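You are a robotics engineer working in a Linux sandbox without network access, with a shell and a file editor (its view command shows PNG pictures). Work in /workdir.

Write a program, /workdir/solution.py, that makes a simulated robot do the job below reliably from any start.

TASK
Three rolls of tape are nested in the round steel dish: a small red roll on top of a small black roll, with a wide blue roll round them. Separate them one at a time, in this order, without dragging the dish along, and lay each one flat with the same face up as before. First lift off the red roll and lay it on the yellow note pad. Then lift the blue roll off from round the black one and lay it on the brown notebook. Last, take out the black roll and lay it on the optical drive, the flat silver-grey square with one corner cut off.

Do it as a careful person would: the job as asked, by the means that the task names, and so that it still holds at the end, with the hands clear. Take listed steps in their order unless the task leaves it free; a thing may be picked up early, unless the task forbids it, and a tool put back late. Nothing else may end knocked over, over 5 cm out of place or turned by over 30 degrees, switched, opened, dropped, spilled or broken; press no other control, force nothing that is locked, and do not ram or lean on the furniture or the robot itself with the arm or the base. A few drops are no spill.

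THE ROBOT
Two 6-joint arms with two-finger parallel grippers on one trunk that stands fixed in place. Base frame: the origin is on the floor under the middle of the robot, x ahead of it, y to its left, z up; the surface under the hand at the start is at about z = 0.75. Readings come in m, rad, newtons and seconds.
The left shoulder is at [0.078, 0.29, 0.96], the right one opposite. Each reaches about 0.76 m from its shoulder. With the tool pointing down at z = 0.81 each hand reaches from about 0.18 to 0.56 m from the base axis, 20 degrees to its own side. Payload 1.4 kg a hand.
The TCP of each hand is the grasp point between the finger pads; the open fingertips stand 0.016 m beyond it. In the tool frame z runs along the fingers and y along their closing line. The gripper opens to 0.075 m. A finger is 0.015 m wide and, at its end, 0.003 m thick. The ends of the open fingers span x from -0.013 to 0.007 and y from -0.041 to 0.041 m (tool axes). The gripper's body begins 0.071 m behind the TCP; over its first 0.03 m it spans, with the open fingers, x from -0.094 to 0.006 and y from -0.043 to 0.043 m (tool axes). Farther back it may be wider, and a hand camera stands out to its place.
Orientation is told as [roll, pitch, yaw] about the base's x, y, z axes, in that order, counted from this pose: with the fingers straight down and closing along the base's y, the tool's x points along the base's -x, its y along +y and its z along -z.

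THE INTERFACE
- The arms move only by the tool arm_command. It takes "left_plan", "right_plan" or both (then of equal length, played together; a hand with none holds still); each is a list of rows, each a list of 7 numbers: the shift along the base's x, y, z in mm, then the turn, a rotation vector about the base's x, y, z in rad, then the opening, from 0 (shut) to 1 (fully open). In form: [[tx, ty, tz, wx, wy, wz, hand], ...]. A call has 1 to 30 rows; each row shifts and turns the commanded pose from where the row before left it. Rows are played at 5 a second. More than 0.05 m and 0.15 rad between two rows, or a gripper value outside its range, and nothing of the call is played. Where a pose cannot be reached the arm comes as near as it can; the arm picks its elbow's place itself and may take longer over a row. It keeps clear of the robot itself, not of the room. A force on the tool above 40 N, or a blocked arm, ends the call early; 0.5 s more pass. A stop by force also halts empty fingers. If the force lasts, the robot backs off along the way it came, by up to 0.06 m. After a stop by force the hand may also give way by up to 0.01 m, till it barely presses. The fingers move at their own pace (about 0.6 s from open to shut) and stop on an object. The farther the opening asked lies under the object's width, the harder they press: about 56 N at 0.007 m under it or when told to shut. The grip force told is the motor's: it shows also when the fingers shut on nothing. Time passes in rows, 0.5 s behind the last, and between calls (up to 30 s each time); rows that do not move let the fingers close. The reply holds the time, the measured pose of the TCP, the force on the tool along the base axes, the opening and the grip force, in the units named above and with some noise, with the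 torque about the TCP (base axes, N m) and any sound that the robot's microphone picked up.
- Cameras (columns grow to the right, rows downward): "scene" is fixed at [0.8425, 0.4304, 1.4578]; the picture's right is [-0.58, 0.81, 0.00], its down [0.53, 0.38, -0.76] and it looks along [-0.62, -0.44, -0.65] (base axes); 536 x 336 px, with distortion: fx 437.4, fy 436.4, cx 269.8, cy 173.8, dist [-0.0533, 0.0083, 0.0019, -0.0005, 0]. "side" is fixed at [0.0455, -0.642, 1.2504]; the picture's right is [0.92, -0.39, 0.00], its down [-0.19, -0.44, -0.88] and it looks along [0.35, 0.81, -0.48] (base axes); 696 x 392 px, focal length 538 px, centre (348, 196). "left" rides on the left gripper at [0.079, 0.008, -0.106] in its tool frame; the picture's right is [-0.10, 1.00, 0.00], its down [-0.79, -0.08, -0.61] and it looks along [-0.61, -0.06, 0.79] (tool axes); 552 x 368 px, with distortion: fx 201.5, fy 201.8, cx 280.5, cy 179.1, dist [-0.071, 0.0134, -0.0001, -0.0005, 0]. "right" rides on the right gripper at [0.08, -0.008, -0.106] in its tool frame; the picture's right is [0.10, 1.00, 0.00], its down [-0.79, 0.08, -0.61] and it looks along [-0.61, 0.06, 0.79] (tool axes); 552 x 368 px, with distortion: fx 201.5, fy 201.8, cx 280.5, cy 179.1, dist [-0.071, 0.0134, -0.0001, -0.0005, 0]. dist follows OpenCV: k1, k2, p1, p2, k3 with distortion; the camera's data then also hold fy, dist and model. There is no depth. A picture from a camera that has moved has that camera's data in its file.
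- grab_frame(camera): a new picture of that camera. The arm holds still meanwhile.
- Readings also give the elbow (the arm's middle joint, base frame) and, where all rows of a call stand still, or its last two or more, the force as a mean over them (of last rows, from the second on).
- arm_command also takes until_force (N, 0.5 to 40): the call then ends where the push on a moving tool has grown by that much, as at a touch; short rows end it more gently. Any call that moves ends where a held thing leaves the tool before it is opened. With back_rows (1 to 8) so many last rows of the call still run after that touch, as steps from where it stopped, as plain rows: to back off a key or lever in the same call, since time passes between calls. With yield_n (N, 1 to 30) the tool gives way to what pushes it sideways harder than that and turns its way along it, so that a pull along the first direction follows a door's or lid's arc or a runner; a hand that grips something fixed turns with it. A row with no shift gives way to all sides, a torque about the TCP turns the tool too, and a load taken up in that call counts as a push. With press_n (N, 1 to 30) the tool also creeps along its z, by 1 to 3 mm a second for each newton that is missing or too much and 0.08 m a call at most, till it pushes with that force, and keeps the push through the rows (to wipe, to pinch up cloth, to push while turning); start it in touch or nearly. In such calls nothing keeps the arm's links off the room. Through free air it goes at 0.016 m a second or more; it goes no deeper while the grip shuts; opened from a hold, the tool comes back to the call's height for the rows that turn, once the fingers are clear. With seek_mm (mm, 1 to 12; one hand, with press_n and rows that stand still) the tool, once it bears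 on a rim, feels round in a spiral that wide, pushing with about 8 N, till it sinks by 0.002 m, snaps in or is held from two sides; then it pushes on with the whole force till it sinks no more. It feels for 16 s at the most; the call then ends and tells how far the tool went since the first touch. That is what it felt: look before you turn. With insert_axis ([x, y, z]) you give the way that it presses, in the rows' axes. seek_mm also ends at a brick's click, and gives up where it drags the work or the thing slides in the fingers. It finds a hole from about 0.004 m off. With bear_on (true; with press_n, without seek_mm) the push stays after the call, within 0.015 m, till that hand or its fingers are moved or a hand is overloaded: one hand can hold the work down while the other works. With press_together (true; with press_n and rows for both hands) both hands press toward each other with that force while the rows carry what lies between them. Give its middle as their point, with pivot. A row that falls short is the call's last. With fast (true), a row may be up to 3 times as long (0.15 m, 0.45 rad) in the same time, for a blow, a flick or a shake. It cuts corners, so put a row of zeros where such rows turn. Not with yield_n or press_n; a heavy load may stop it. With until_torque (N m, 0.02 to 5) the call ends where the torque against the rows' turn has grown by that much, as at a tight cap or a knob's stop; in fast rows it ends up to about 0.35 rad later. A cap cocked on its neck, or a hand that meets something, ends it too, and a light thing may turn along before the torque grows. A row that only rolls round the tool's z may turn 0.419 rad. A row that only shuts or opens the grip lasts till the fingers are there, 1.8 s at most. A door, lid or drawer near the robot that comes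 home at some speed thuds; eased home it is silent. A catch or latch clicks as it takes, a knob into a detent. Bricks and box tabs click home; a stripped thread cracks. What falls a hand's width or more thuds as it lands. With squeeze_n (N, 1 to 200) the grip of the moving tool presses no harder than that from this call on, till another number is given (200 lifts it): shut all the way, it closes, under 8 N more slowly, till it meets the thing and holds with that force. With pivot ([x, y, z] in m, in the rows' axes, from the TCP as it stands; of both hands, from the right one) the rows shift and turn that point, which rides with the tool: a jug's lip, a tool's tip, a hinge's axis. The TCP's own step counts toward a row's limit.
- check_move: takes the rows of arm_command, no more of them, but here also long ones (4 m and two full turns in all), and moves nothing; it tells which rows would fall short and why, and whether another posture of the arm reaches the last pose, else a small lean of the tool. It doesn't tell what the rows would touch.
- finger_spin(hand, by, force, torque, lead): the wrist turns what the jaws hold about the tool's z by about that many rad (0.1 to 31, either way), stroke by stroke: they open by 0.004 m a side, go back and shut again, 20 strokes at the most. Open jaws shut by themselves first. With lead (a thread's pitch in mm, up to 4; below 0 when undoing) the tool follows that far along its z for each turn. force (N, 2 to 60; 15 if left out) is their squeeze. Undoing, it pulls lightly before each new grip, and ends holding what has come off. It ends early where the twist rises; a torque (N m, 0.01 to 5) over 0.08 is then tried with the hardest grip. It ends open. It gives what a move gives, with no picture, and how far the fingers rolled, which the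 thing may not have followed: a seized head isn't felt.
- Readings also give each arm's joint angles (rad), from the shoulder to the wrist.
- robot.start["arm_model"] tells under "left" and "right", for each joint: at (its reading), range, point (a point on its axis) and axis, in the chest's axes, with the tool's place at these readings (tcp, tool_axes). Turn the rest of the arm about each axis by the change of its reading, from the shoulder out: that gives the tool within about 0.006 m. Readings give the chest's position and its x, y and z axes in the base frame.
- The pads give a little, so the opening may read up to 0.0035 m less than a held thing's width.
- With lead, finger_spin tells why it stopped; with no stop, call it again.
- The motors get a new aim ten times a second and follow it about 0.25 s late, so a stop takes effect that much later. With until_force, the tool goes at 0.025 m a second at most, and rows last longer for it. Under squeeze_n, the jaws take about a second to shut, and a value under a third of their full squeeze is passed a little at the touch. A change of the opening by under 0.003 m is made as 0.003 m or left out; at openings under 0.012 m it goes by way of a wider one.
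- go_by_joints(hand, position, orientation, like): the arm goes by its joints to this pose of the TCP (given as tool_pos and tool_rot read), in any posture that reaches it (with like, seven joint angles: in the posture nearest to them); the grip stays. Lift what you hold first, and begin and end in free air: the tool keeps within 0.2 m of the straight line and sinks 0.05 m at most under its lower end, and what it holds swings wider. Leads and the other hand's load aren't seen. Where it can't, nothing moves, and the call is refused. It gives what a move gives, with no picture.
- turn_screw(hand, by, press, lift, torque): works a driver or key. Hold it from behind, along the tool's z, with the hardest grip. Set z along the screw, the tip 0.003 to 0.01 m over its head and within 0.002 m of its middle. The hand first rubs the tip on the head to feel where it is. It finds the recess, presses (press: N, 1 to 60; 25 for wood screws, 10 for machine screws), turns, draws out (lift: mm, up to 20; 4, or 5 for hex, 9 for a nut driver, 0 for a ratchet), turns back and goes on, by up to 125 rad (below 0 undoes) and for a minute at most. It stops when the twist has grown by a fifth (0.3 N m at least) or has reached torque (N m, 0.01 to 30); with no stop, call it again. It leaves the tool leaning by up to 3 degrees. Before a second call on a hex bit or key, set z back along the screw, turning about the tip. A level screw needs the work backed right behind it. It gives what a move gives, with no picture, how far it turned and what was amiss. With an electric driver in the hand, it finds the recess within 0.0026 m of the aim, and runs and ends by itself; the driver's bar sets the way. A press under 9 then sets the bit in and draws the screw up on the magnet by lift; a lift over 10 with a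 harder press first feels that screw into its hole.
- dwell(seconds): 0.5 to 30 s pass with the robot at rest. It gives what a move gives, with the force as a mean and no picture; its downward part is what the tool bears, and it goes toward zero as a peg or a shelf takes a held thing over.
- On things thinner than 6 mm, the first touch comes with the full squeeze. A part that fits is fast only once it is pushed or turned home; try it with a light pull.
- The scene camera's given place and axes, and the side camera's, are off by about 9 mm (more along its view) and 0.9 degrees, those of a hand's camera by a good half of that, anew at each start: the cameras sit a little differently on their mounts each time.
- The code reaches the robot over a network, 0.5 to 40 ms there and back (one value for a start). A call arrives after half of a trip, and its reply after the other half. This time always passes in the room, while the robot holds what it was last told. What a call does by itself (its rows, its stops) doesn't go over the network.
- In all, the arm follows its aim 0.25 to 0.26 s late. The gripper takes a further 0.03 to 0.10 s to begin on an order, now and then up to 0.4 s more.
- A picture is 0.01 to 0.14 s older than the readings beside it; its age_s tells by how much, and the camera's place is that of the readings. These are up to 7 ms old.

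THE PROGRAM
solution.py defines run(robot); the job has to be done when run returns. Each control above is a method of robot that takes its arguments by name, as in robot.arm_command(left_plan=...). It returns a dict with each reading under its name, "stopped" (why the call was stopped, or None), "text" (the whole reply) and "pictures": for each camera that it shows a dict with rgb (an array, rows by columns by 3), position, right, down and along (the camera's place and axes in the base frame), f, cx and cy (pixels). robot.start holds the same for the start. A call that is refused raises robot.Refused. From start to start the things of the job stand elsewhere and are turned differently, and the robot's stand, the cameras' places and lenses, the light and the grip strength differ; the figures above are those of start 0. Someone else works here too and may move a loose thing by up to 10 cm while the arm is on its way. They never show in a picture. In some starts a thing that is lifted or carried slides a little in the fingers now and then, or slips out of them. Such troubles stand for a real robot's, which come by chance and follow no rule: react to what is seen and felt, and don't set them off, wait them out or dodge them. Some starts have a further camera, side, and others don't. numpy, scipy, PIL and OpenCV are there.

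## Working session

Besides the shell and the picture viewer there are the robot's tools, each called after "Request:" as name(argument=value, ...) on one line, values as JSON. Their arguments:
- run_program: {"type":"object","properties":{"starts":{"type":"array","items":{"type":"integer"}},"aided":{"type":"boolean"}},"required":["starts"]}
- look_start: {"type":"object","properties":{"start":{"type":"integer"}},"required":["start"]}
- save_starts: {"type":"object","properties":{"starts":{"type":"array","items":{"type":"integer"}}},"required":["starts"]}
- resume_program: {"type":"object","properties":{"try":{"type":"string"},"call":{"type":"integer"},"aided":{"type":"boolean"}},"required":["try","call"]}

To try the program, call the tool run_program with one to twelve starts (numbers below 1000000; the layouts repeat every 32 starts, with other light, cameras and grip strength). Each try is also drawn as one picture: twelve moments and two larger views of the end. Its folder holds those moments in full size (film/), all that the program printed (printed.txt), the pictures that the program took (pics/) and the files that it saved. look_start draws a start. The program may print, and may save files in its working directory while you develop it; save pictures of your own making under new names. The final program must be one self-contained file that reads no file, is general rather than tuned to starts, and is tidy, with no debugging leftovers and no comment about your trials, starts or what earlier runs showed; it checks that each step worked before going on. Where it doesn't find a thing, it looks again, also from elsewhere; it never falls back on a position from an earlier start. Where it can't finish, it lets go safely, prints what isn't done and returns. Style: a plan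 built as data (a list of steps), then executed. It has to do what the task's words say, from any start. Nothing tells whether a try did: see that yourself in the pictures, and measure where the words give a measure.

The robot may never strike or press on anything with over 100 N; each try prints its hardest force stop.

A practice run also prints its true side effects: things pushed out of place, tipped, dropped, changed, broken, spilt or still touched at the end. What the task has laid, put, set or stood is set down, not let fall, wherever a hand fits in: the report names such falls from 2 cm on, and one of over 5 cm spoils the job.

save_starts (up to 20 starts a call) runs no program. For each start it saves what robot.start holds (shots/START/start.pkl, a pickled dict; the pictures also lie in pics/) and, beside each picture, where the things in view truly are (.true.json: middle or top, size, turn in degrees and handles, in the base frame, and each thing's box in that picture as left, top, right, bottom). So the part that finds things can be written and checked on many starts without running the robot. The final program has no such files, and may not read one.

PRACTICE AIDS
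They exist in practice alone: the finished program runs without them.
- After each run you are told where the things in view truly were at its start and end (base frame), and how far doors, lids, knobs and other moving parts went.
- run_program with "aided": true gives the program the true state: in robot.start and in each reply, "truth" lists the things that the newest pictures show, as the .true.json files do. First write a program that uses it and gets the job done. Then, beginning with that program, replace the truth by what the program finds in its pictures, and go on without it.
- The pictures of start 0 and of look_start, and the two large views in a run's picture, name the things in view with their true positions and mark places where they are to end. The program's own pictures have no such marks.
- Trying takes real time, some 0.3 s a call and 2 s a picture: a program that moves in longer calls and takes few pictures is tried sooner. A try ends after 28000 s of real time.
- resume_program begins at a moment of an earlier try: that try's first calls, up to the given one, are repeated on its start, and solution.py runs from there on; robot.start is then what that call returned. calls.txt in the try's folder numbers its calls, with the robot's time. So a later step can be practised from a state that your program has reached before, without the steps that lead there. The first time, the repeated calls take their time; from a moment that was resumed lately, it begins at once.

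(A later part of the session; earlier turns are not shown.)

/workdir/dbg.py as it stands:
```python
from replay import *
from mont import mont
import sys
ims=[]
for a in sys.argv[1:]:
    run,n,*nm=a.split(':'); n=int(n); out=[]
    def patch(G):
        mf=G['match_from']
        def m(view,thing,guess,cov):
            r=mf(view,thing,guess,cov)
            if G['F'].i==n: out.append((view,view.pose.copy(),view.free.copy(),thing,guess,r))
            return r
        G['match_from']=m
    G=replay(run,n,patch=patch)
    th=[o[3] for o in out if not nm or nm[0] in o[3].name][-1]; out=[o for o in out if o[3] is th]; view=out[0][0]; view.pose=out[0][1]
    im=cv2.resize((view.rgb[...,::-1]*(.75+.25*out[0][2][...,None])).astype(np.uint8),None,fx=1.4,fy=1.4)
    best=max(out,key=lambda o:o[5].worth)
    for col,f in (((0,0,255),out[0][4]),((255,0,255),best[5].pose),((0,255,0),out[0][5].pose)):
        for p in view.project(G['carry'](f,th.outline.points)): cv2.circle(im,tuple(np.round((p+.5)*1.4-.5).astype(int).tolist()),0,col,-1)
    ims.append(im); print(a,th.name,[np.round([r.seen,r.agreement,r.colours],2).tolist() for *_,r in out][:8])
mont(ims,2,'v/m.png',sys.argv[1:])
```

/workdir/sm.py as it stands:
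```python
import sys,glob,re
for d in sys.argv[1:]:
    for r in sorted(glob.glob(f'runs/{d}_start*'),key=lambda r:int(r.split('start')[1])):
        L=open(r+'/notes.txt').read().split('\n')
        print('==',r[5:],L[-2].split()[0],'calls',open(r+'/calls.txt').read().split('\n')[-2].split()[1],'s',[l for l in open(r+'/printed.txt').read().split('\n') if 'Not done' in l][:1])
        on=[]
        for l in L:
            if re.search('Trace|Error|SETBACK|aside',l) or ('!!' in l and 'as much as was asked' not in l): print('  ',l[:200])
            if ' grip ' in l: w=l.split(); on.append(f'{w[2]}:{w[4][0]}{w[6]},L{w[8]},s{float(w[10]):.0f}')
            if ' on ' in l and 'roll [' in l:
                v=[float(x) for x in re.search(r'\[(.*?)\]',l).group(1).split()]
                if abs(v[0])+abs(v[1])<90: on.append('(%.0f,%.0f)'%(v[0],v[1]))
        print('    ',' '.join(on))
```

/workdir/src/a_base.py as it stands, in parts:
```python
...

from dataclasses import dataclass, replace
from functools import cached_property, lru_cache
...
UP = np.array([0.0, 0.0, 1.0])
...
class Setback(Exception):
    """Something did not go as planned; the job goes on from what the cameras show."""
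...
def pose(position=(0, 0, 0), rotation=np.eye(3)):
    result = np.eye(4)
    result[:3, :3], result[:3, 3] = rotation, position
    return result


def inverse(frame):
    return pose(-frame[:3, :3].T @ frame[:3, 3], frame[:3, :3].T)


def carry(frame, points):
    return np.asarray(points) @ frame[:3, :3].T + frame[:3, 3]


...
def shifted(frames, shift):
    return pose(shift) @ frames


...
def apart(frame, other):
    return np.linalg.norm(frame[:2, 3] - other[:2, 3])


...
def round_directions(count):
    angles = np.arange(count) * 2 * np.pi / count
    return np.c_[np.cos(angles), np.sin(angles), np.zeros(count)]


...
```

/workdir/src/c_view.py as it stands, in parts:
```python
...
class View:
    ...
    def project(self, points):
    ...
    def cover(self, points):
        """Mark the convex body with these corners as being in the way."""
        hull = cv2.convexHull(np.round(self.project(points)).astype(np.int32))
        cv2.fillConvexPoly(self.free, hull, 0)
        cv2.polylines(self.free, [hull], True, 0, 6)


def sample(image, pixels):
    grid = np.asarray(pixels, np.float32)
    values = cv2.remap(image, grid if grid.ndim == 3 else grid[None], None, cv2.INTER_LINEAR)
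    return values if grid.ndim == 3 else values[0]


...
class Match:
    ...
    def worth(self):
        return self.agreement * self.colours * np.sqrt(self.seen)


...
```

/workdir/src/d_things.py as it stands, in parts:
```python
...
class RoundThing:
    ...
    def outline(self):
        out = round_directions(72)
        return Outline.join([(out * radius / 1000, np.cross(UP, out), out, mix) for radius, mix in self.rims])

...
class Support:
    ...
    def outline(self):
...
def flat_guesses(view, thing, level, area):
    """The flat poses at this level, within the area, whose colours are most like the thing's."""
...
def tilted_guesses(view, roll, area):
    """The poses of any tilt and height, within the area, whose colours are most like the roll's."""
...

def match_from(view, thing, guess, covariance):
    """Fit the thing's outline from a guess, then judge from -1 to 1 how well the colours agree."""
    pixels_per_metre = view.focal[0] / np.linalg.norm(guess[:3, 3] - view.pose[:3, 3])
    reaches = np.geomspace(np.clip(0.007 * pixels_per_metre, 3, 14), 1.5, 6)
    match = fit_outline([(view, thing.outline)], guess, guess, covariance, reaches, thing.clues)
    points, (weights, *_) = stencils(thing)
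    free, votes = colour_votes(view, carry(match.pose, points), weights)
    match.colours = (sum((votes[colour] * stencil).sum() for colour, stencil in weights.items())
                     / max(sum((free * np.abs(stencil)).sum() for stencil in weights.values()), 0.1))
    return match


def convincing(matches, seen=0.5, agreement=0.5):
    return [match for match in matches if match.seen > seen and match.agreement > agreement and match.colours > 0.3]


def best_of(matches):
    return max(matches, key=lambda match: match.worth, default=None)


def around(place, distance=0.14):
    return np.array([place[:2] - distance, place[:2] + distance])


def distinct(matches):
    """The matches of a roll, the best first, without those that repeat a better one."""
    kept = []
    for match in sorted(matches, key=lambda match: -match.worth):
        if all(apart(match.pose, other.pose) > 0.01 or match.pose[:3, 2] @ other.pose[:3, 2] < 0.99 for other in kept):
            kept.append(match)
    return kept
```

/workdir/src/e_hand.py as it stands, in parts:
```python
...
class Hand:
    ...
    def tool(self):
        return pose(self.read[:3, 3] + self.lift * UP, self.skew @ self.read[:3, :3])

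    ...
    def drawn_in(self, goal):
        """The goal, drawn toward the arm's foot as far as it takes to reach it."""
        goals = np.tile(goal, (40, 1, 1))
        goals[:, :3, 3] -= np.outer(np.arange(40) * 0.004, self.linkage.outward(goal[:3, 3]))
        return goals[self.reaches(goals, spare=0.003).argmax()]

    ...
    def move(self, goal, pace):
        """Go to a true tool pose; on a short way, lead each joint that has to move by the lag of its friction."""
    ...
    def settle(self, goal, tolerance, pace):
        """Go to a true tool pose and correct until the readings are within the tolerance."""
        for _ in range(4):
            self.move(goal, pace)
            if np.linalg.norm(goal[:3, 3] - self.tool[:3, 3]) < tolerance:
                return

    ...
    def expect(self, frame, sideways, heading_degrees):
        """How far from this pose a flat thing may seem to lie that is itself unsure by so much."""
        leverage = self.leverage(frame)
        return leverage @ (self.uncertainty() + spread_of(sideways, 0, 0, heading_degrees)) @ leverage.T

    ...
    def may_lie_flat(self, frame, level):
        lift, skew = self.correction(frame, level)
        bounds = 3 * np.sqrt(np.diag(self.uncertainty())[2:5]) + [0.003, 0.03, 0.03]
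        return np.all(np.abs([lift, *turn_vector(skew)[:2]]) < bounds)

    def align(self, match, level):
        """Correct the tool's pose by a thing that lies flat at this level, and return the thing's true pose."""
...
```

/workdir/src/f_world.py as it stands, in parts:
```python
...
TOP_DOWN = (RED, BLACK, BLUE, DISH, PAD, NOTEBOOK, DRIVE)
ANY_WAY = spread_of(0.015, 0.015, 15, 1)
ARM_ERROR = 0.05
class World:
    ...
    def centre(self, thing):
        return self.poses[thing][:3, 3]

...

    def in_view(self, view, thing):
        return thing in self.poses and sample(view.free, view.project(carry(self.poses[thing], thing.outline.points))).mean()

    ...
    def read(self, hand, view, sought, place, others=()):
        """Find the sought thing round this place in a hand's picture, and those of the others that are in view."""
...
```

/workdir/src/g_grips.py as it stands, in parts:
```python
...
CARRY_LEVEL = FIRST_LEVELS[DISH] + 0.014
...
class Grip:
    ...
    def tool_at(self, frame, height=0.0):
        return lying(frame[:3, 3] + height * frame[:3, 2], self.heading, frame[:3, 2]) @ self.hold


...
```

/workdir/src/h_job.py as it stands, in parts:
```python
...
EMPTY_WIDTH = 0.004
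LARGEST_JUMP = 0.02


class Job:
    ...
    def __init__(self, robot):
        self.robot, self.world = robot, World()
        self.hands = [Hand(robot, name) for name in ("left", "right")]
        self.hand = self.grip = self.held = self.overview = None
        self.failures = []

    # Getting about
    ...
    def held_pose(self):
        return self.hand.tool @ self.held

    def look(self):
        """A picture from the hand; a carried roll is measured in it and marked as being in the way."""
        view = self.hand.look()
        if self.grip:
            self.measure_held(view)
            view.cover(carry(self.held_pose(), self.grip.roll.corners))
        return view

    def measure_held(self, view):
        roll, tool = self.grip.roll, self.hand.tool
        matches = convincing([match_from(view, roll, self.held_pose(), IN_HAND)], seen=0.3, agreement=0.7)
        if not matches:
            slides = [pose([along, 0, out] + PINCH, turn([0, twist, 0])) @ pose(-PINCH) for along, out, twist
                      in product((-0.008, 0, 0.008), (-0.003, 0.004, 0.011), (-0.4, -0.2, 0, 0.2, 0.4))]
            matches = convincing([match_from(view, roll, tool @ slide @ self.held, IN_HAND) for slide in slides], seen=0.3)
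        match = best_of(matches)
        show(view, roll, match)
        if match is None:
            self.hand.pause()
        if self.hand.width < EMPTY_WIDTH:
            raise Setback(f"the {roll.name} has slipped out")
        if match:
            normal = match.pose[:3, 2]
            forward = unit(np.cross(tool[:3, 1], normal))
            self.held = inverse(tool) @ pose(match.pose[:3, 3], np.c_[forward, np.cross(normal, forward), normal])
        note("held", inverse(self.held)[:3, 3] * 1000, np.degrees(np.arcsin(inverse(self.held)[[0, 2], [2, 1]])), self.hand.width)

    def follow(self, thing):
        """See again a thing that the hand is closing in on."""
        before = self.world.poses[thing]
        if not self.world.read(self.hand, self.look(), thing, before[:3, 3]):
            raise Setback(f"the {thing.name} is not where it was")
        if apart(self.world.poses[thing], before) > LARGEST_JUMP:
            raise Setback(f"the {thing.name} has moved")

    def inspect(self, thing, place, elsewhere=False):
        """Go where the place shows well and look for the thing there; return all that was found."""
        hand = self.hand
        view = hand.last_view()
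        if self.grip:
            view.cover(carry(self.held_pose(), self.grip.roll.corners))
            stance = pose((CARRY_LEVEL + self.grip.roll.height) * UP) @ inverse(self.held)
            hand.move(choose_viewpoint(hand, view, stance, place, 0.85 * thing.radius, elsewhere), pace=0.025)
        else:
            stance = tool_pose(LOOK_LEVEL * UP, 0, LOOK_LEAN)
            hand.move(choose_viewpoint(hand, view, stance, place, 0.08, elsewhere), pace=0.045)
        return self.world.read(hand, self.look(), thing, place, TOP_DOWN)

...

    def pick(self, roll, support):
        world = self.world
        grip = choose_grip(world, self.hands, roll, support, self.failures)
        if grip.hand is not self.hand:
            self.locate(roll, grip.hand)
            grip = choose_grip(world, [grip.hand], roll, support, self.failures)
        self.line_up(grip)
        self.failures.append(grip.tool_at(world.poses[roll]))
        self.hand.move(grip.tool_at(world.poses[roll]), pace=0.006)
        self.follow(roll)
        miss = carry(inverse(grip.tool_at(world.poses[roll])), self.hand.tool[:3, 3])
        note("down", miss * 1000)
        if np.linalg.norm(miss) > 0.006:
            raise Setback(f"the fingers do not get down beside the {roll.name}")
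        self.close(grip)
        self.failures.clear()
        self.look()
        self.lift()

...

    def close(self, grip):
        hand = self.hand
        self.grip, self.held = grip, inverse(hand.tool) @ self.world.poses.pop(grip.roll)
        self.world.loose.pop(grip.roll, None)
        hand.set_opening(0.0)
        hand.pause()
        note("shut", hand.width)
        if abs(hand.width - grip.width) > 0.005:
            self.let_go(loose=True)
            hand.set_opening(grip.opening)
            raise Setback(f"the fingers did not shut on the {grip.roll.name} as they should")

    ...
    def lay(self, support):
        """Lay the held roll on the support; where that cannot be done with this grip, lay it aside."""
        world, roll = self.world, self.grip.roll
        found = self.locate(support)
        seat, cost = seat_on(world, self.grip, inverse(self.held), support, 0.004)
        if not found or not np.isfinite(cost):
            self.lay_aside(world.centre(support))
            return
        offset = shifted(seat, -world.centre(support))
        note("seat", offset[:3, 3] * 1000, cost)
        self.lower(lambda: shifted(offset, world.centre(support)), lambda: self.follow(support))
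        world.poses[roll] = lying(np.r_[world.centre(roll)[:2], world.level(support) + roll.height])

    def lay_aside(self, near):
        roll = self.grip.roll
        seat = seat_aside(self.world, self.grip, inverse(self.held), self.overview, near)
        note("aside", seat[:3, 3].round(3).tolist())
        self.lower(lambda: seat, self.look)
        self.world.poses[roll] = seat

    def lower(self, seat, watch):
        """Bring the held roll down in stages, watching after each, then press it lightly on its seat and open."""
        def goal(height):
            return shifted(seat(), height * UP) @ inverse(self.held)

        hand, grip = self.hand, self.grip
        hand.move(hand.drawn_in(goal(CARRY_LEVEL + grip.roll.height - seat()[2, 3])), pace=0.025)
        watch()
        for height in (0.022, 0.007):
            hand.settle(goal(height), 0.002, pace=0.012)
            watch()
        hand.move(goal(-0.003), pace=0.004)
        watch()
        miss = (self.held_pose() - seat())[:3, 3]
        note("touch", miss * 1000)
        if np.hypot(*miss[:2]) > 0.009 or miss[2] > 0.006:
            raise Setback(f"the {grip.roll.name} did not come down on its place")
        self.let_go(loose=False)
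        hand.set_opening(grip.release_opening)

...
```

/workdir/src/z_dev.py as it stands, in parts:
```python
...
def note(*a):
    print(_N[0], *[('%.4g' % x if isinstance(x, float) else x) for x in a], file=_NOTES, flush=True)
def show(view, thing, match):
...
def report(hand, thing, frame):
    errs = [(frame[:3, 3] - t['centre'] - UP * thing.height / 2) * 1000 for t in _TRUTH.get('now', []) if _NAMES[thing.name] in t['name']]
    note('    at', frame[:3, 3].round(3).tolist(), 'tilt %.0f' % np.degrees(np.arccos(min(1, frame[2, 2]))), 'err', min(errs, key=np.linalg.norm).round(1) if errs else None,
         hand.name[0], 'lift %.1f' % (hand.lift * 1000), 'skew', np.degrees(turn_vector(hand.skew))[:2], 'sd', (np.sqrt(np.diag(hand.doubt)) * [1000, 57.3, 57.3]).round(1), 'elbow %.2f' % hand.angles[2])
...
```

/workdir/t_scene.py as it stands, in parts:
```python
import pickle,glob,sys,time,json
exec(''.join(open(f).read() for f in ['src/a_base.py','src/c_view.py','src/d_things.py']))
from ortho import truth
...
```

View /workdir/v/m.png

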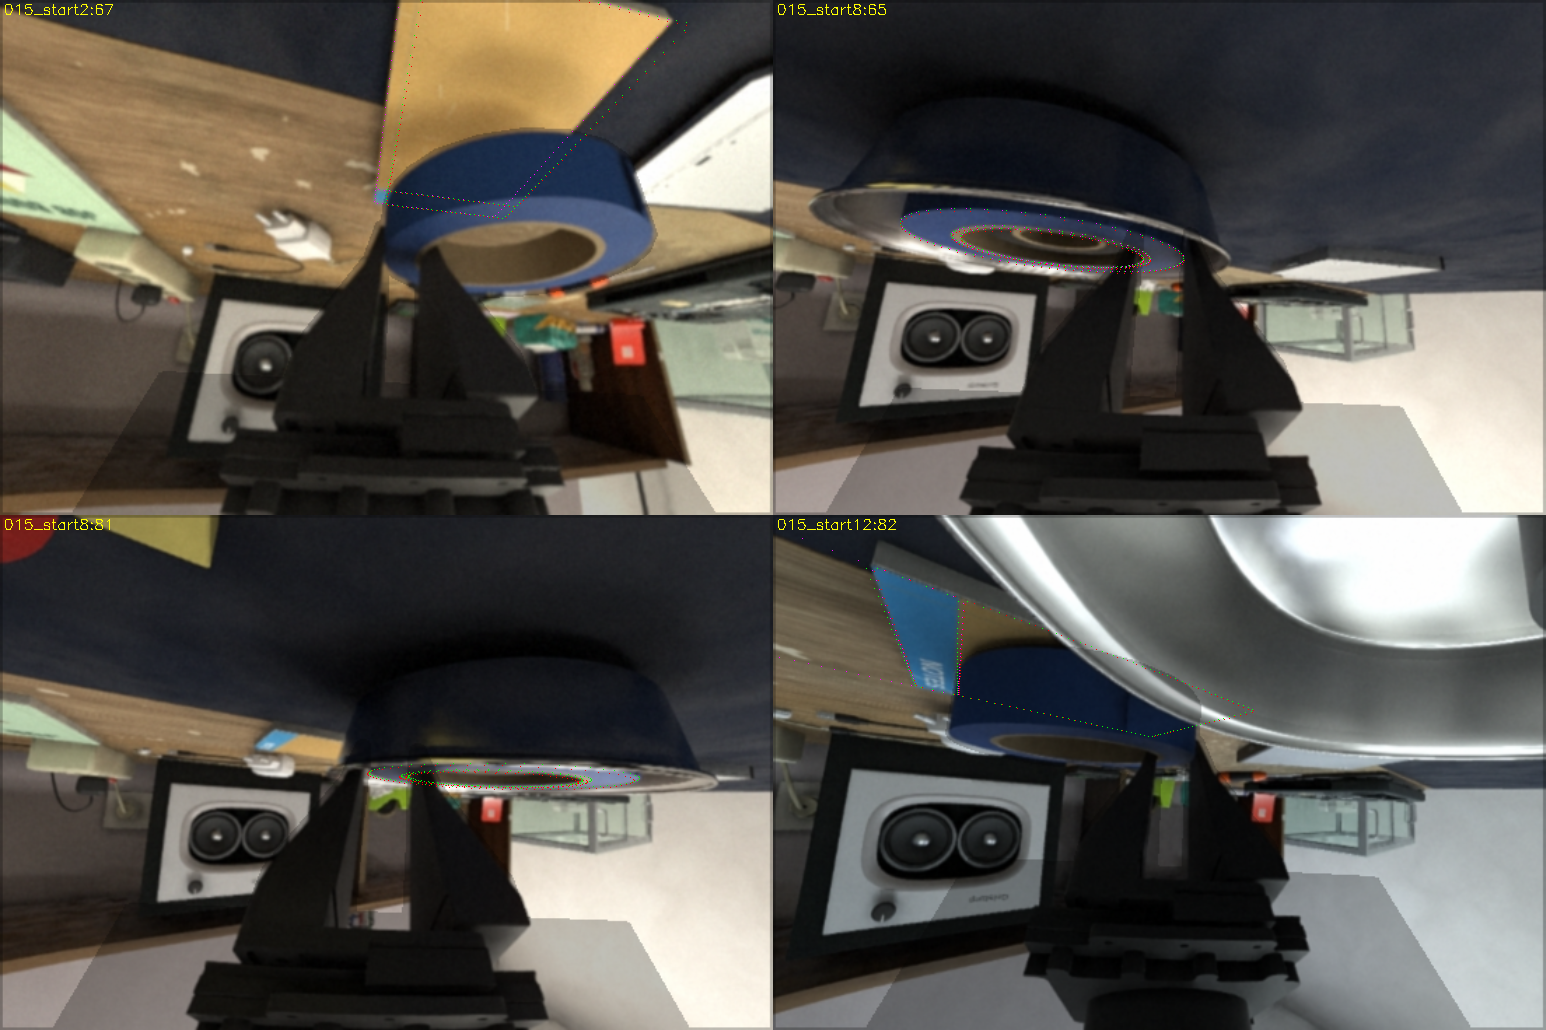

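```bash
cd /workdir && python3 - <<'E'
p='src/d_things.py'; s=open(p).read()
s=s.replace('''def match_from(view, thing, guess, covariance):''','''def match_from(view, thing, guess, covariance, prior=None):''')
s=s.replace("guess, guess, covariance, reaches, thing.clues)","guess, guess if prior is None else prior, covariance, reaches, thing.clues)")
s=s.replace('''def convincing(matches, seen=0.5, agreement=0.5):
    return [match for match in matches if match.seen > seen and match.agreement > agreement and match.colours > 0.3]''','''def convincing(matches, seen=0.5, agreement=0.5, colours=0.3):
    return [match for match in matches if match.seen > seen and match.agreement > agreement and match.colours > colours]''')
open(p,'w').write(s)
p='src/c_view.py'; s=open(p).read()
s=s.replace("self.agreement * self.colours * np.sqrt(self.seen)","self.agreement * max(self.colours, 0.3) * np.sqrt(self.seen)")
open(p,'w').write(s)
p='src/a_base.py'; s=open(p).read()
s=s.replace("from dataclasses import","from copy import deepcopy\nfrom dataclasses import")
open(p,'w').write(s)

p='src/f_world.py'; s=open(p).read()
a=s.index('    def in_view(')
s=s[:a]+'''    def past_others(self, view, thing):
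        """The view with those parts of other round things marked that rise above this thing's face."""
        view, level = deepcopy(view), self.level(thing)
        for other, frame in self.poses.items():
            encloses = isinstance(thing, Roll) and other.radius > thing.radius
            if isinstance(other, RoundThing) and other is not thing and not encloses and frame[2, 3] > level + 0.002:
                view.cover(np.maximum(carry(frame, other.corners), [-np.inf, -np.inf, level]))
        return view

    def share_in_view(self, view, thing):
        pixels = view.project(carry(self.poses[thing], thing.outline.points))
        return sample(self.past_others(view, thing).free, pixels).mean()

    def near_match(self, hand, view, thing, seen, colours=0.3):
        """A flat thing about where it was."""
        known = self.poses[thing]
        covariance = hand.expect(known, 0, 3)
        guesses = [known] + [shifted(known, shift) for shift in 0.011 * round_directions(6)]
        matches = convincing([match_from(view, thing, guess, covariance, known) for guess in guesses], seen, 0.5, colours)
        return best_of(match for match in matches if hand.may_lie_flat(match.pose, known[2, 3]))

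    def far_match(self, hand, view, thing, area):
        """A flat thing plainly seen anywhere in the area."""
        level = self.level(thing)
        matches = convincing([match_from(view, thing, guess, hand.expect(guess, 0.02, 15))
                              for guess in flat_guesses(view, thing, level, area)], 0.45, 0.55)
        return best_of(match for match in matches if hand.may_lie_flat(match.pose, level))

    def sight_flat(self, hand, view, thing, match, settled=frozenset()):
        """Align the hand by a flat thing and note its pose. A small shift is the arm's error and holds for
        all that is not settled yet; a large one takes along what lies in, on or under the thing."""
        show(view, thing, match)
        if match is None:
            return False
        frame, known = hand.align(match, self.level(thing)), self.poses.get(thing)
        for other in self.poses.keys() - settled if known is not None else ():
            if apart(frame, known) < ARM_ERROR or apart(self.poses[other], known) < 0.03:
                self.poses[other] = shifted(self.poses[other], (frame - known)[:3, 3])
        self.poses[thing] = frame
        report(hand, thing, frame)
        return True

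    def sight_loose(self, hand, view, roll, area):
        """Note a loose roll's likeliest pose; tell if this picture and the one before agree on it."""
        def fits(guesses):
            return convincing([match_from(view, roll, guess, ANY_WAY) for guess in guesses], seen=0.4)

        def seen_before(match):
            return any(apart(match.pose, old) < 0.02 and match.pose[:3, 2] @ old[:3, 2] > 0.985 for old in earlier)

        earlier = [match.pose for match in self.loose[roll]]
        confirmed = list(filter(seen_before, fits(earlier)))
        if confirmed or area is not None:
            self.loose[roll] = distinct(confirmed or fits(tilted_guesses(view, roll, area)))
        if self.loose[roll]:
            self.poses[roll] = self.loose[roll][0].pose
        show(view, roll, best_of(self.loose[roll]))
        note("    loose", len(earlier), len(confirmed), [(np.round(m.worth, 2).item(), np.round(m.pose[:3, 2], 2).tolist()) for m in self.loose[roll]])
        report(hand, roll, self.poses.get(roll, np.eye(4)))
        return bool(confirmed)

    def track(self, hand, view, thing):
        """See a thing again from close by, where little of it may show and a roll's face may shine."""
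        if thing in self.loose:
            return self.sight_loose(hand, view, thing, None)
        colours = -1 if isinstance(thing, Roll) else 0.3
        return self.sight_flat(hand, view, thing, self.near_match(hand, self.past_others(view, thing), thing, 0.1, colours))

    def search(self, hand, view, sought, place):
        """Look for the sought thing round this place, and for the others that are in view; return those found."""
        found = set()
        for thing in TOP_DOWN:
            view.pose = hand.tool @ hand.mount
            if thing is not sought and (thing not in self.poses or self.share_in_view(view, thing) < 0.25):
                continue
            area = around(place if thing is sought else self.centre(thing))
            if thing in self.loose:
                seen = thing is sought and self.sight_loose(hand, view, thing, area)
            else:
                clear = self.past_others(view, thing)
                near = self.near_match(hand, clear, thing, 0.2) if thing in self.poses else None
                far = self.far_match(hand, clear, thing, area) if thing is sought or isinstance(thing, RoundThing) else None
                moved = far and (not near or far.worth > 1.15 * near.worth)
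                seen = self.sight_flat(hand, clear, thing, far if moved else near, found)
            if seen:
                found.add(thing)
        return found
'''
open(p,'w').write(s)

p='src/h_job.py'; s=open(p).read()
s=s.replace('LARGEST_JUMP = 0.02\n','')
s=s.replace('''        self.failures = []
''','''        self.failures, self.times_lost = [], dict.fromkeys(TOP_DOWN, 0)
''')
s=s.replace("IN_HAND)], seen=0.3, agreement=0.7)","IN_HAND)], 0.3, 0.65, -1)").replace("for slide in slides], seen=0.3)","for slide in slides], 0.3, 0.5, -1)")
a=s.index('    def follow('); b=s.index('    def inspect(')
s=s[:a]+'''    def follow(self, thing, needed=True):
        """See again a thing that the hand is closing in on; one that only hides from close by is trusted in the end."""
        if not self.world.track(self.hand, self.look(), thing) and needed and self.times_lost[thing] < 3:
            self.times_lost[thing] += 1
            raise Setback(f"the {thing.name} is not where it was")

'''+s[b:]
s=s.replace("self.world.read(hand, self.look(), thing, place, TOP_DOWN)","self.world.search(hand, self.look(), thing, place)")
a=s.index('        self.failures.append('); b=s.index('        self.close(grip)')
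s=s[:a]+'''        self.failures.append(grip.tool_at(world.poses[roll]))
        self.reach_down(grip)
'''+s[b:]
s=s.replace('''    def close(self, grip):''','''    def reach_down(self, grip):
        """Slide the fingers down beside the roll, and see that nothing holds them up."""
        def check(height):
            miss = carry(inverse(grip.tool_at(self.world.poses[grip.roll], height)), self.hand.tool[:3, 3])
            note("down", miss * 1000)
            if np.linalg.norm(miss) > 0.008:
                raise Setback(f"the fingers do not get down beside the {grip.roll.name}")

        self.hand.move(grip.tool_at(self.world.poses[grip.roll], 0.003), pace=0.006)
        check(0.003)
        self.hand.settle(grip.tool_at(self.world.poses[grip.roll]), 0.002, pace=0.004)
        self.follow(grip.roll, needed=False)
        check(0.0)

    def close(self, grip):''')
s=s.replace("lambda: self.follow(support))","support)").replace("self.lower(lambda: seat, self.look)","self.lower(lambda: seat, None)")
a=s.index('    def lower('); b=s.index('        miss = (self.held_pose() - seat())')
s=s[:a]+'''    def lower(self, seat, support):
        """Bring the held roll down in stages, looking after each, then press it lightly on its seat and open."""
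        def goal(height):
            return shifted(seat(), height * UP) @ inverse(self.held)

        def watch(needed):
            return self.follow(support, needed) if support else self.look()

        hand, grip = self.hand, self.grip
        hand.move(hand.drawn_in(goal(CARRY_LEVEL + grip.roll.height - seat()[2, 3])), pace=0.025)
        watch(needed=True)
        for height in (0.022, 0.007):
            hand.settle(goal(height), 0.002, pace=0.012)
            watch(needed=height > 0.01)
        hand.move(goal(-0.003), pace=0.004)
        watch(needed=False)
'''+s[b:]
open(p,'w').write(s)
E
sed -i 's/def m(view,thing,guess,cov):/def m(view,thing,guess,cov,*pr):/; s/r=mf(view,thing,guess,cov)/r=mf(view,thing,guess,cov,*pr)/' dbg.py; ./build.sh
```

```text
(no output)
```

Request:
run_program(starts=[1,2,3,8,13,18], aided=true)

```text
start 1: the program ran to its end; ended at 218 s after 156 calls; force stops 0; side effects: none; picture: runs/016_start1/film.png
truly, at the start (base frame, m): insulating tape middle [0.389, 0.01, 0.792], turned -90.0 degrees; sticky notes middle [0.438, -0.195, 0.755], turned 165.0 degrees; masking tape middle [0.389, 0.01, 0.776], turned -90.0 degrees; brown notebook middle [0.559, 0.01, 0.753], turned 0.0 degrees; insulating tape middle [0.389, 0.01, 0.773], turned -90.0 degrees; optical drive middle [0.381, 0.254, 0.756], turned -80.0 degrees; steel parts dish middle [0.389, 0.01, 0.771], turned -90.0 degrees; brown notebook cover middle [0.56, 0.01, 0.758], turned to -0.0 degrees (shut 0.0, open 180.0)
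truly, at the end (base frame, m): insulating tape middle [0.439, -0.195, 0.769], turned -117.0 degrees; sticky notes middle [0.438, -0.195, 0.755], turned 165.0 degrees; masking tape middle [0.56, 0.01, 0.771], turned -77.0 degrees; brown notebook middle [0.559, 0.01, 0.753], turned 0.0 degrees; insulating tape middle [0.385, 0.253, 0.772], turned -57.0 degrees; optical drive middle [0.381, 0.254, 0.756], turned -80.0 degrees
truly, parts that move: brown notebook cover turns from 0 (shut) to 180 (open) degrees: -0 at the start, -0 to -0 on the way, -0 at the end; green notebook cover turns from 0 (shut) to 180 (open) degrees: -0 at the start, -0 to -0 on the way, -0 at the end

start 2: the program ran to its end; ended at 222 s after 152 calls; force stops 0; side effects: none; picture: runs/016_start2/film.png
truly, at the start (base frame, m): insulating tape middle [0.4, -0.13, 0.792], turned -90.0 degrees; sticky notes middle [0.421, -0.301, 0.755], turned 36.0 degrees; masking tape middle [0.4, -0.13, 0.776], turned -90.0 degrees; brown notebook middle [0.6, -0.037, 0.753], turned 99.0 degrees; insulating tape middle [0.4, -0.13, 0.773], turned -90.0 degrees; optical drive middle [0.534, 0.122, 0.756], turned 105.0 degrees; steel parts dish middle [0.4, -0.13, 0.771], turned -90.0 degrees; brown notebook cover middle [0.6, -0.037, 0.758], turned to -0.0 degrees (shut 0.0, open 180.0)
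truly, at the end (base frame, m): insulating tape middle [0.422, -0.3, 0.769], turned -117.0 degrees; sticky notes middle [0.421, -0.301, 0.755], turned 36.0 degrees; masking tape middle [0.6, -0.037, 0.771], turned -103.0 degrees; brown notebook middle [0.6, -0.037, 0.753], turned 99.0 degrees; insulating tape middle [0.537, 0.12, 0.772], turned -58.0 degrees; optical drive middle [0.534, 0.122, 0.756], turned 105.0 degrees
truly, parts that move: brown notebook cover turns from 0 (shut) to 180 (open) degrees: -0 at the start, -0 to -0 on the way, -0 at the end; green notebook cover turns from 0 (shut) to 180 (open) degrees: -0 at the start, -0 to -0 on the way, -0 at the end; laptop lid turns from 0 (shut) to 130 (open) degrees: -0 at the start, -0 to -0 on the way, -0 at the end

start 3: the program ran to its end; ended at 899 s after 519 calls; force stops 0; side effects: masking tape was let fall 2 cm into its place; picture: runs/016_start3/film.png
truly, at the start (base frame, m): insulating tape middle [0.35, 0.017, 0.792], turned -90.0 degrees; sticky notes middle [0.457, -0.177, 0.755], turned -47.0 degrees; masking tape middle [0.35, 0.017, 0.776], turned -90.0 degrees; brown notebook middle [0.543, 0.021, 0.753], turned -65.0 degrees; insulating tape middle [0.35, 0.017, 0.773], turned -90.0 degrees; optical drive middle [0.338, 0.213, 0.756], turned 103.0 degrees; steel parts dish middle [0.35, 0.017, 0.771], turned -90.0 degrees; brown notebook cover middle [0.543, 0.02, 0.758], turned to -0.0 degrees (shut 0.0, open 180.0); cross head screwdriver middle [0.717, 0.257, 0.758], turned -102.0 degrees
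truly, at the end (base frame, m): insulating tape middle [0.461, -0.178, 0.769], turned -117.0 degrees; sticky notes middle [0.457, -0.177, 0.755], turned -47.0 degrees; masking tape middle [0.504, -0.004, 0.771], turned -82.0 degrees; brown notebook middle [0.543, 0.021, 0.753], turned -65.0 degrees; insulating tape middle [0.35, 0.017, 0.773], turned -90.0 degrees; optical drive middle [0.338, 0.213, 0.756], turned 103.0 degrees
truly, parts that move: brown notebook cover turns from 0 (shut) to 180 (open) degrees: -0 at the start, -0 to -0 on the way, -0 at the end; green notebook cover turns from 0 (shut) to 180 (open) degrees: -0 at the start, -0 to -0 on the way, -0 at the end; laptop lid turns from 0 (shut) to 130 (open) degrees: -0 at the start, -0 to -0 on the way, -0 at the end; memory clip on the battery side slides from 0 (shut) to 4 (open) mm: 0 at the start, 0 to 0 on the way, 0 at the end; battery lock slider slides from 0 (shut) to 6 (open) mm: 0 at the start, 0 to 0 on the way, 0 at the end; memory clip on the disk side slides from 0 (shut) to 4 (open) mm: 0 at the start, 0 to 0 on the way, 0 at the end
Setback in 'lay the blue roll on the brown notebook': the left arm stopped: stopped in row 7 (left hand): the held thing left the tool; the commanded pose is now the measured one
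Setback in 'lay the blue roll on the brown notebook': the brown notebook is nowhere to be seen
Setback in 'lay the blue roll on the brown notebook': the brown notebook is nowhere to be seen
Setback in 'lay the blue roll on the brown notebook': the brown notebook is nowhere to be seen
Setback in 'lay the blue roll on the brown notebook': the brown notebook is nowhere to be seen
Setback in 'lay the blue roll on the brown notebook': the brown notebook is nowhere to be seen
Setback in 'lay the blue roll on the brown notebook': the brown notebook is nowhere to be seen
Setback in 'lay the blue roll on the brown notebook': the brown notebook is nowhere to be seen
Setback in 'lay the blue roll on the brown notebook': the brown notebook is nowhere to be seen
Setback in 'lay the blue roll on the brown notebook': the brown notebook is nowhere to be seen
Not done: lay the blue roll on the brown notebook
Not done: lay the black roll on the optical drive
Not done: see that the blue roll still lies on the notebook
Not done: see that the red roll still lies on the note pad

start 8: the program ran to its end; ended at 206 s after 134 calls; force stops 0; side effects: none; picture: runs/016_start8/film.png
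truly, at the start (base frame, m): insulating tape middle [0.47, -0.04, 0.792], turned -90.0 degrees; sticky notes middle [0.407, -0.195, 0.755], turned 91.0 degrees; masking tape middle [0.47, -0.04, 0.776], turned -90.0 degrees; brown notebook middle [0.64, -0.04, 0.753], turned 0.0 degrees; insulating tape middle [0.47, -0.04, 0.773], turned -90.0 degrees; optical drive middle [0.481, 0.262, 0.756], turned -154.0 degrees; steel parts dish middle [0.47, -0.04, 0.771], turned -90.0 degrees; brown notebook cover middle [0.64, -0.04, 0.758], turned to -0.0 degrees (shut 0.0, open 180.0)
truly, at the end (base frame, m): insulating tape middle [0.404, -0.195, 0.769], turned -107.0 degrees; sticky notes middle [0.407, -0.195, 0.755], turned 91.0 degrees; masking tape middle [0.637, -0.033, 0.771], turned -82.0 degrees; brown notebook middle [0.64, -0.04, 0.753], turned 0.0 degrees; insulating tape middle [0.483, 0.262, 0.772], turned -52.0 degrees; optical drive middle [0.481, 0.262, 0.756], turned -154.0 degrees
truly, parts that move: brown notebook cover turns from 0 (shut) to 180 (open) degrees: -0 at the start, -0 to -0 on the way, -0 at the end; green notebook cover turns from 0 (shut) to 180 (open) degrees: -0 at the start, -0 to -0 on the way, -0 at the end; battery lock slider slides from 0 (shut) to 6 (open) mm: 0 at the start, 0 to 0 on the way, 0 at the end; laptop lid turns from 0 (shut) to 130 (open) degrees: -0 at the start, -0 to -0 on the way, -0 at the end

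start 13: the program ran to its end; ended at 211 s after 143 calls; force stops 0; side effects: none; picture: runs/016_start13/film.png
truly, at the start (base frame, m): insulating tape middle [0.45, -0.144, 0.792], turned -90.0 degrees; sticky notes middle [0.447, -0.376, 0.755], turned -123.0 degrees; masking tape middle [0.45, -0.144, 0.776], turned -90.0 degrees; brown notebook middle [0.649, -0.126, 0.753], turned -128.0 degrees; insulating tape middle [0.45, -0.144, 0.773], turned -90.0 degrees; optical drive middle [0.553, 0.148, 0.756], turned -63.0 degrees; steel parts dish middle [0.45, -0.144, 0.771], turned -90.0 degrees; brown notebook cover middle [0.649, -0.127, 0.758], turned to -0.0 degrees (shut 0.0, open 180.0)
truly, at the end (base frame, m): insulating tape middle [0.448, -0.377, 0.769], turned -124.0 degrees; sticky notes middle [0.447, -0.376, 0.755], turned -123.0 degrees; masking tape middle [0.648, -0.124, 0.771], turned -79.0 degrees; brown notebook middle [0.649, -0.126, 0.753], turned -128.0 degrees; insulating tape middle [0.56, 0.153, 0.772], turned -58.0 degrees; optical drive middle [0.553, 0.148, 0.756], turned -63.0 degrees
truly, parts that move: brown notebook cover turns from 0 (shut) to 180 (open) degrees: -0 at the start, -0 to -0 on the way, -0 at the end; green notebook cover turns from 0 (shut) to 180 (open) degrees: -0 at the start, -0 to -0 on the way, -0 at the end

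start 18: the program ran to its end; ended at 178 s after 137 calls; force stops 0; side effects: none; picture: runs/016_start18/film.png
truly, at the start (base frame, m): insulating tape middle [0.45, -0.163, 0.792], turned -90.0 degrees; sticky notes middle [0.535, -0.358, 0.755], turned 136.0 degrees; masking tape middle [0.45, -0.163, 0.776], turned -90.0 degrees; brown notebook middle [0.64, -0.058, 0.753], turned 113.0 degrees; insulating tape middle [0.45, -0.163, 0.773], turned -90.0 degrees; optical drive middle [0.452, 0.02, 0.756], turned -163.0 degrees; steel parts dish middle [0.45, -0.163, 0.771], turned -90.0 degrees; brown notebook cover middle [0.64, -0.058, 0.758], turned to -0.0 degrees (shut 0.0, open 180.0)
truly, at the end (base frame, m): insulating tape middle [0.536, -0.357, 0.769], turned -116.0 degrees; sticky notes middle [0.535, -0.358, 0.755], turned 136.0 degrees; masking tape middle [0.634, -0.06, 0.771], turned -56.0 degrees; brown notebook middle [0.64, -0.058, 0.753], turned 113.0 degrees; insulating tape middle [0.454, 0.02, 0.772], turned -71.0 degrees; optical drive middle [0.452, 0.02, 0.756], turned -163.0 degrees
truly, parts that move: brown notebook cover turns from 0 (shut) to 180 (open) degrees: -0 at the start, -0 to -0 on the way, -0 at the end; green notebook cover turns from 0 (shut) to 180 (open) degrees: -0 at the start, -0 to -0 on the way, -0 at the end
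```

```bash
cd /workdir && python3 sm.py 016 | cut -c1-200 | grep -v 'nowhere'; sed -n '/grip blue/,$p' runs/016_start3/notes.txt | cut -c1-170 | head -90
```

```text
== 016_start1 154 calls 217.5 s []
     red:r0,L15,s0 (1,-0) blue:l-1,L30,s0 blue:l1,L30,s0 (1,0) black:l0,L15,s0 (1,2) (2,1) (1,-0)
== 016_start2 150 calls 221.5 s []
     red:r0,L15,s0 (1,0) blue:r-1,L30,s0 (0,0) black:l0,L25,s0 black:l0,L25,s0 (-2,-1) (-1,-0) (-0,0)
== 016_start3 517 calls 899.0 s ['Not done: lay the blue roll on the brown notebook']
   86    !! 120 ['stopped in row 7 (left hand): the held thing left the tool; the commanded pose is now the measured one']
   86 SETBACK the left arm stopped: stopped in row 7 (left hand): the held thing left the tool; the commanded pose is now the measured one
     red:r0,L15,s0 (1,-4) blue:l-1,L20,s0 blue:l1,L20,s0
== 016_start8 132 calls 206.3 s []
     red:r0,L15,s0 (0,3) blue:r1,L40,s0 (-3,8) black:l0,L20,s0 (-1,-0) (-5,9) (-0,4)
== 016_start13 141 calls 211.4 s []
     red:r0,L15,s0 (0,-1) blue:r1,L35,s0 (-2,-1) black:l0,L30,s0 (1,10) (-4,-5) (-1,-2)
== 016_start18 135 calls 177.5 s []
     red:r0,L15,s0 (2,-0) blue:r1,L40,s0 (1,6) black:r0,L15,s0 (-2,-0) (1,6) (3,-1)
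53 grip blue roll left side -1 lean 20 swing 0 depth 0.015 cost 5.19
58   see red roll [0.85 0.64 0.85]
58     at [0.453, -0.192, 0.779] tilt 0 err [ -8.  -14.1   0.5] l lift -2.7 skew [2.09 1.85] sd [5.7 1.  1.3] elbow 1.66
58   see black roll [1.   0.92 0.98]
58     at [0.345, 0.007, 0.783] tilt 0 err [ -5.3 -10.1   0.5] l lift -6.7 skew [1.22 2.17] sd [1.4 0.6 0.8] elbow 1.66
58   see blue roll [1.   0.88 0.98]
58     at [0.345, 0.007, 0.789] tilt 0 err [-4.5 -9.7  0.5] l lift -5.4 skew [1.81 1.73] sd [0.6 0.4 0.4] elbow 1.66
58   see steel dish [0.96 0.82 0.52]
58     at [0.345, 0.008, 0.792] tilt 0 err [-4.6 -9.4  0. ] l lift -5.3 skew [1.83 1.69] sd [0.7 0.4 0.4] elbow 1.66
58   see yellow note pad [0.21 0.86 0.74]
58     at [0.447, -0.188, 0.76] tilt 0 err [ -9.8 -11.1   0. ] l lift -5.3 skew [1.95 1.74] sd [0.8 0.4 0.4] elbow 1.66
58   see brown notebook [0.68 0.92 0.93]
58     at [0.536, 0.007, 0.758] tilt 0 err [ -6.6 -13.3  -4. ] l lift -5.3 skew [2.02 1.6 ] sd [1.  0.3 0.3] elbow 1.66
58 grip blue roll left side 1 lean 20 swing 0 depth 0.015 cost 5.268
61   see blue roll [0.92 0.9  0.97]
61     at [0.348, 0.011, 0.789] tilt 0 err [-1.9 -6.3  0.5] l lift -5.3 skew [2.18 1.72] sd [0.5 0.3 0.3] elbow 1.87
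66   see blue roll [0.82 0.89 0.86]
66     at [0.348, 0.01, 0.789] tilt 0 err [-1.7 -6.6  0.5] l lift -5.8 skew [2.27 1.79] sd [0.4 0.2 0.2] elbow 1.90
66 miss [ 0.21  1.08 -0.06]
71   see blue roll [0.84 0.89 0.85]
71     at [0.348, 0.01, 0.789] tilt 0 err [-2.  -6.5  0.5] l lift -5.6 skew [2.26 1.83] sd [0.4 0.2 0.2] elbow 1.90
71 miss [-1.73  1.02  0.02]
76   see blue roll [0.8  0.9  0.79]
76     at [0.348, 0.01, 0.789] tilt 0 err [-2.2 -6.9  0.5] l lift -5.7 skew [2.26 1.85] sd [0.4 0.2 0.2] elbow 1.91
76 miss [2.72 0.83 0.59]
77 down [-0.01 -0.39 -1.06]
79   see blue roll [0.7  0.86 0.76]
79     at [0.348, 0.01, 0.789] tilt 0 err [-2.2 -6.9  0.5] l lift -5.2 skew [2.22 1.89] sd [0.4 0.2 0.2] elbow 1.92
79 down [1.57 0.37 1.26]
81 shut 0.0155
82   see blue roll [0.67 0.89 0.79]
82 held [-3.98 45.78  0.19] [19.59 -0.23] 0.0155
85   see blue roll [0.67 0.83 0.71]
85 held [-4.46 46.26  1.01] [19.62  0.08] 0.0155
85   see black roll [0.76 0.95 0.96]
85     at [0.35, 0.011, 0.783] tilt 0 err [-0.4 -6.1  0.5] l lift -7.1 skew [2.31 1.47] sd [1.  0.5 0.5] elbow 1.32
85   see steel dish [0.31 0.66 0.51]
85     at [0.349, 0.011, 0.792] tilt 0 err [-0.6 -6.   0. ] l lift -7.0 skew [2.28 1.47] sd [1.1 0.5 0.5] elbow 1.32
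85   see brown notebook [0.96 0.94 0.91]
85     at [0.54, 0.009, 0.758] tilt 0 err [ -2.7 -11.1  -4. ] l lift -7.4 skew [2.2 1.7] sd [0.6 0.3 0.2] elbow 1.32
85 seat [ 0.  0. 25.] 0.2618
86    !! 120 ['stopped in row 7 (left hand): the held thing left the tool; the commanded pose is now the measured one']
86 SETBACK the left arm stopped: stopped in row 7 (left hand): the held thing left the tool; the commanded pose is now the measured one
90   see red roll [0.63 0.86 0.87]
90     at [0.455, -0.175, 0.779] tilt 0 err [-5.7  3.1  0.5] l lift -6.1 skew [1.58 1.98] sd [3.  0.4 0.8] elbow 1.07
90   see yellow note pad [0.47 0.88 0.92]
90     at [0.45, -0.167, 0.76] tilt 0 err [-7.3  9.9  0. ] l lift -4.1 skew [1.39 2.59] sd [2.8 0.4 0.6] elbow 1.07
90   see brown notebook None
92   see black roll [1.   0.96 0.97]
92     at [0.35, 0.016, 0.783] tilt 0 err [-0.  -1.1  0.5] l lift -5.5 skew [2.7  1.91] sd [2.5 0.8 0.8] elbow 1.14
92   see steel dish [0.85 0.64 0.69]
92     at [0.35, 0.016, 0.792] tilt 0 err [-0.3 -1.   0. ] l lift -5.7 skew [2.56 1.96] sd [2.3 0.7 0.7] elbow 1.14
92   see yellow note pad [0.34 0.98 0.85]
92     at [0.45, -0.18, 0.76] tilt 0 err [-6.9 -2.9  0. ] l lift -5.9 skew [2.23 1.92] sd [2.2 0.5 0.6] elbow 1.14
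92   see brown notebook None
94   see red roll [1.   0.84 0.9 ]
94     at [0.455, -0.176, 0.779] tilt 0 err [-6.2  1.9  0.5] l lift -1.5 skew [2.08 2.7 ] sd [4.1 0.6 0.7] elbow 1.22
94   see black roll [0.41 0.98 0.95]
94     at [0.35, 0.02, 0.783] tilt 0 err [-0.   3.3  0.5] l lift -4.5 skew [1.7  2.18] sd [3.8 0.6 0.5] elbow 1.22
94   see steel dish [0.4  0.95 0.77]
94     at [0.35, 0.02, 0.792] tilt 0 err [-0.3  3.4  0. ] l lift -4.5 skew [1.7  2.19] sd [3.7 0.6 0.5] elbow 1.22
94   see yellow note pad [0.66 0.96 0.61]
94     at [0.451, -0.174, 0.76] tilt 0 err [-5.5  2.6  0. ] l lift -4.7 skew [1.53 2.26] sd [3.3 0.5 0.4] elbow 1.22
94   see brown notebook None
96   see red roll [1.   0.81 0.91]
96     at [0.453, -0.18, 0.779] tilt 0 err [-7.8 -2.2  0.5] l lift -4.9 skew [2.72 2.44] sd [4.  0.7 0.9] elbow 1.04
96   see black roll [0.44 0.99 0.97]
96     at [0.349, 0.015, 0.783] tilt 0 err [-0.6 -2.1  0.5] l lift -6.8 skew [2.44 2.12] sd [3.2 0.6 0.6] elbow 1.04
96   see steel dish [0.49 0.97 0.8 ]
96     at [0.349, 0.015, 0.792] tilt 0 err [-0.8 -1.7  0. ] l lift -6.8 skew [2.45 2.14] sd [2.8 0.6 0.6] elbow 1.04
96   see yellow note pad [0.58 0.88 0.86]
96     at [0.45, -0.179, 0.76] tilt 0 err [-6.8 -1.9  0. ] l lift -6.7 skew [2.36 2.09] sd [2.3 0.5 0.4] elbow 1.04
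96   see brown notebook None
98   see red roll [1.   0.85 0.91]
98     at [0.456, -0.18, 0.779] tilt 0 err [-5.3 -2.1  0.5] l lift -4.5 skew [2.29 2.45] sd [3.5 0.6 0.8] elbow 0.90
98   see steel dish [0.36 0.91 0.75]
98     at [0.351, 0.016, 0.792] tilt 0 err [ 0.6 -1.1  0. ] l lift -4.6 skew [2.26 2.23] sd [3.3 0.6 0.6] elbow 0.90
98   see yellow note pad [0.64 0.98 0.87]
98     at [0.453, -0.178, 0.76] tilt 0 err [-4.5 -1.2  0. ] l lift -4.9 skew [2.22 2.11] sd [3.  0.6 0.4] elbow 0.90
98   see brown notebook None
101   see brown notebook [1.   0.65 0.4 ]
104   see red roll [1.   0.83 0.91]
104     at [0.453, -0.181, 0.779] tilt 0 err [-8.2 -3.4  0.5] l lift -5.0 skew [2.66 2.26] sd [3.7 0.7 0.8] elbow 1.04
104   see steel dish [0.43 0.96 0.78]
104     at [0.349, 0.014, 0.792] tilt 0 err [-1.4 -2.9  0. ] l lift -6.4 skew [2.45 2.14] sd [2.8 0.6 0.6] elbow 1.04
104   see yellow note pad [0.61 0.86 0.91]
104     at [0.449, -0.18, 0.76] tilt 0 err [-7.6 -2.8  0. ] l lift -6.4 skew [2.43 2.05] sd [2.5 0.5 0.4] elbow 1.04
104   see brown notebook None
106   see red roll [0.98 0.8  0.91]
106     at [0.454, -0.18, 0.779] tilt 0 err [-6.9 -2.1  0.5] l lift -5.9 skew [2.66 2.13] sd [2.4 0.5 0.5] elbow 1.28
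```

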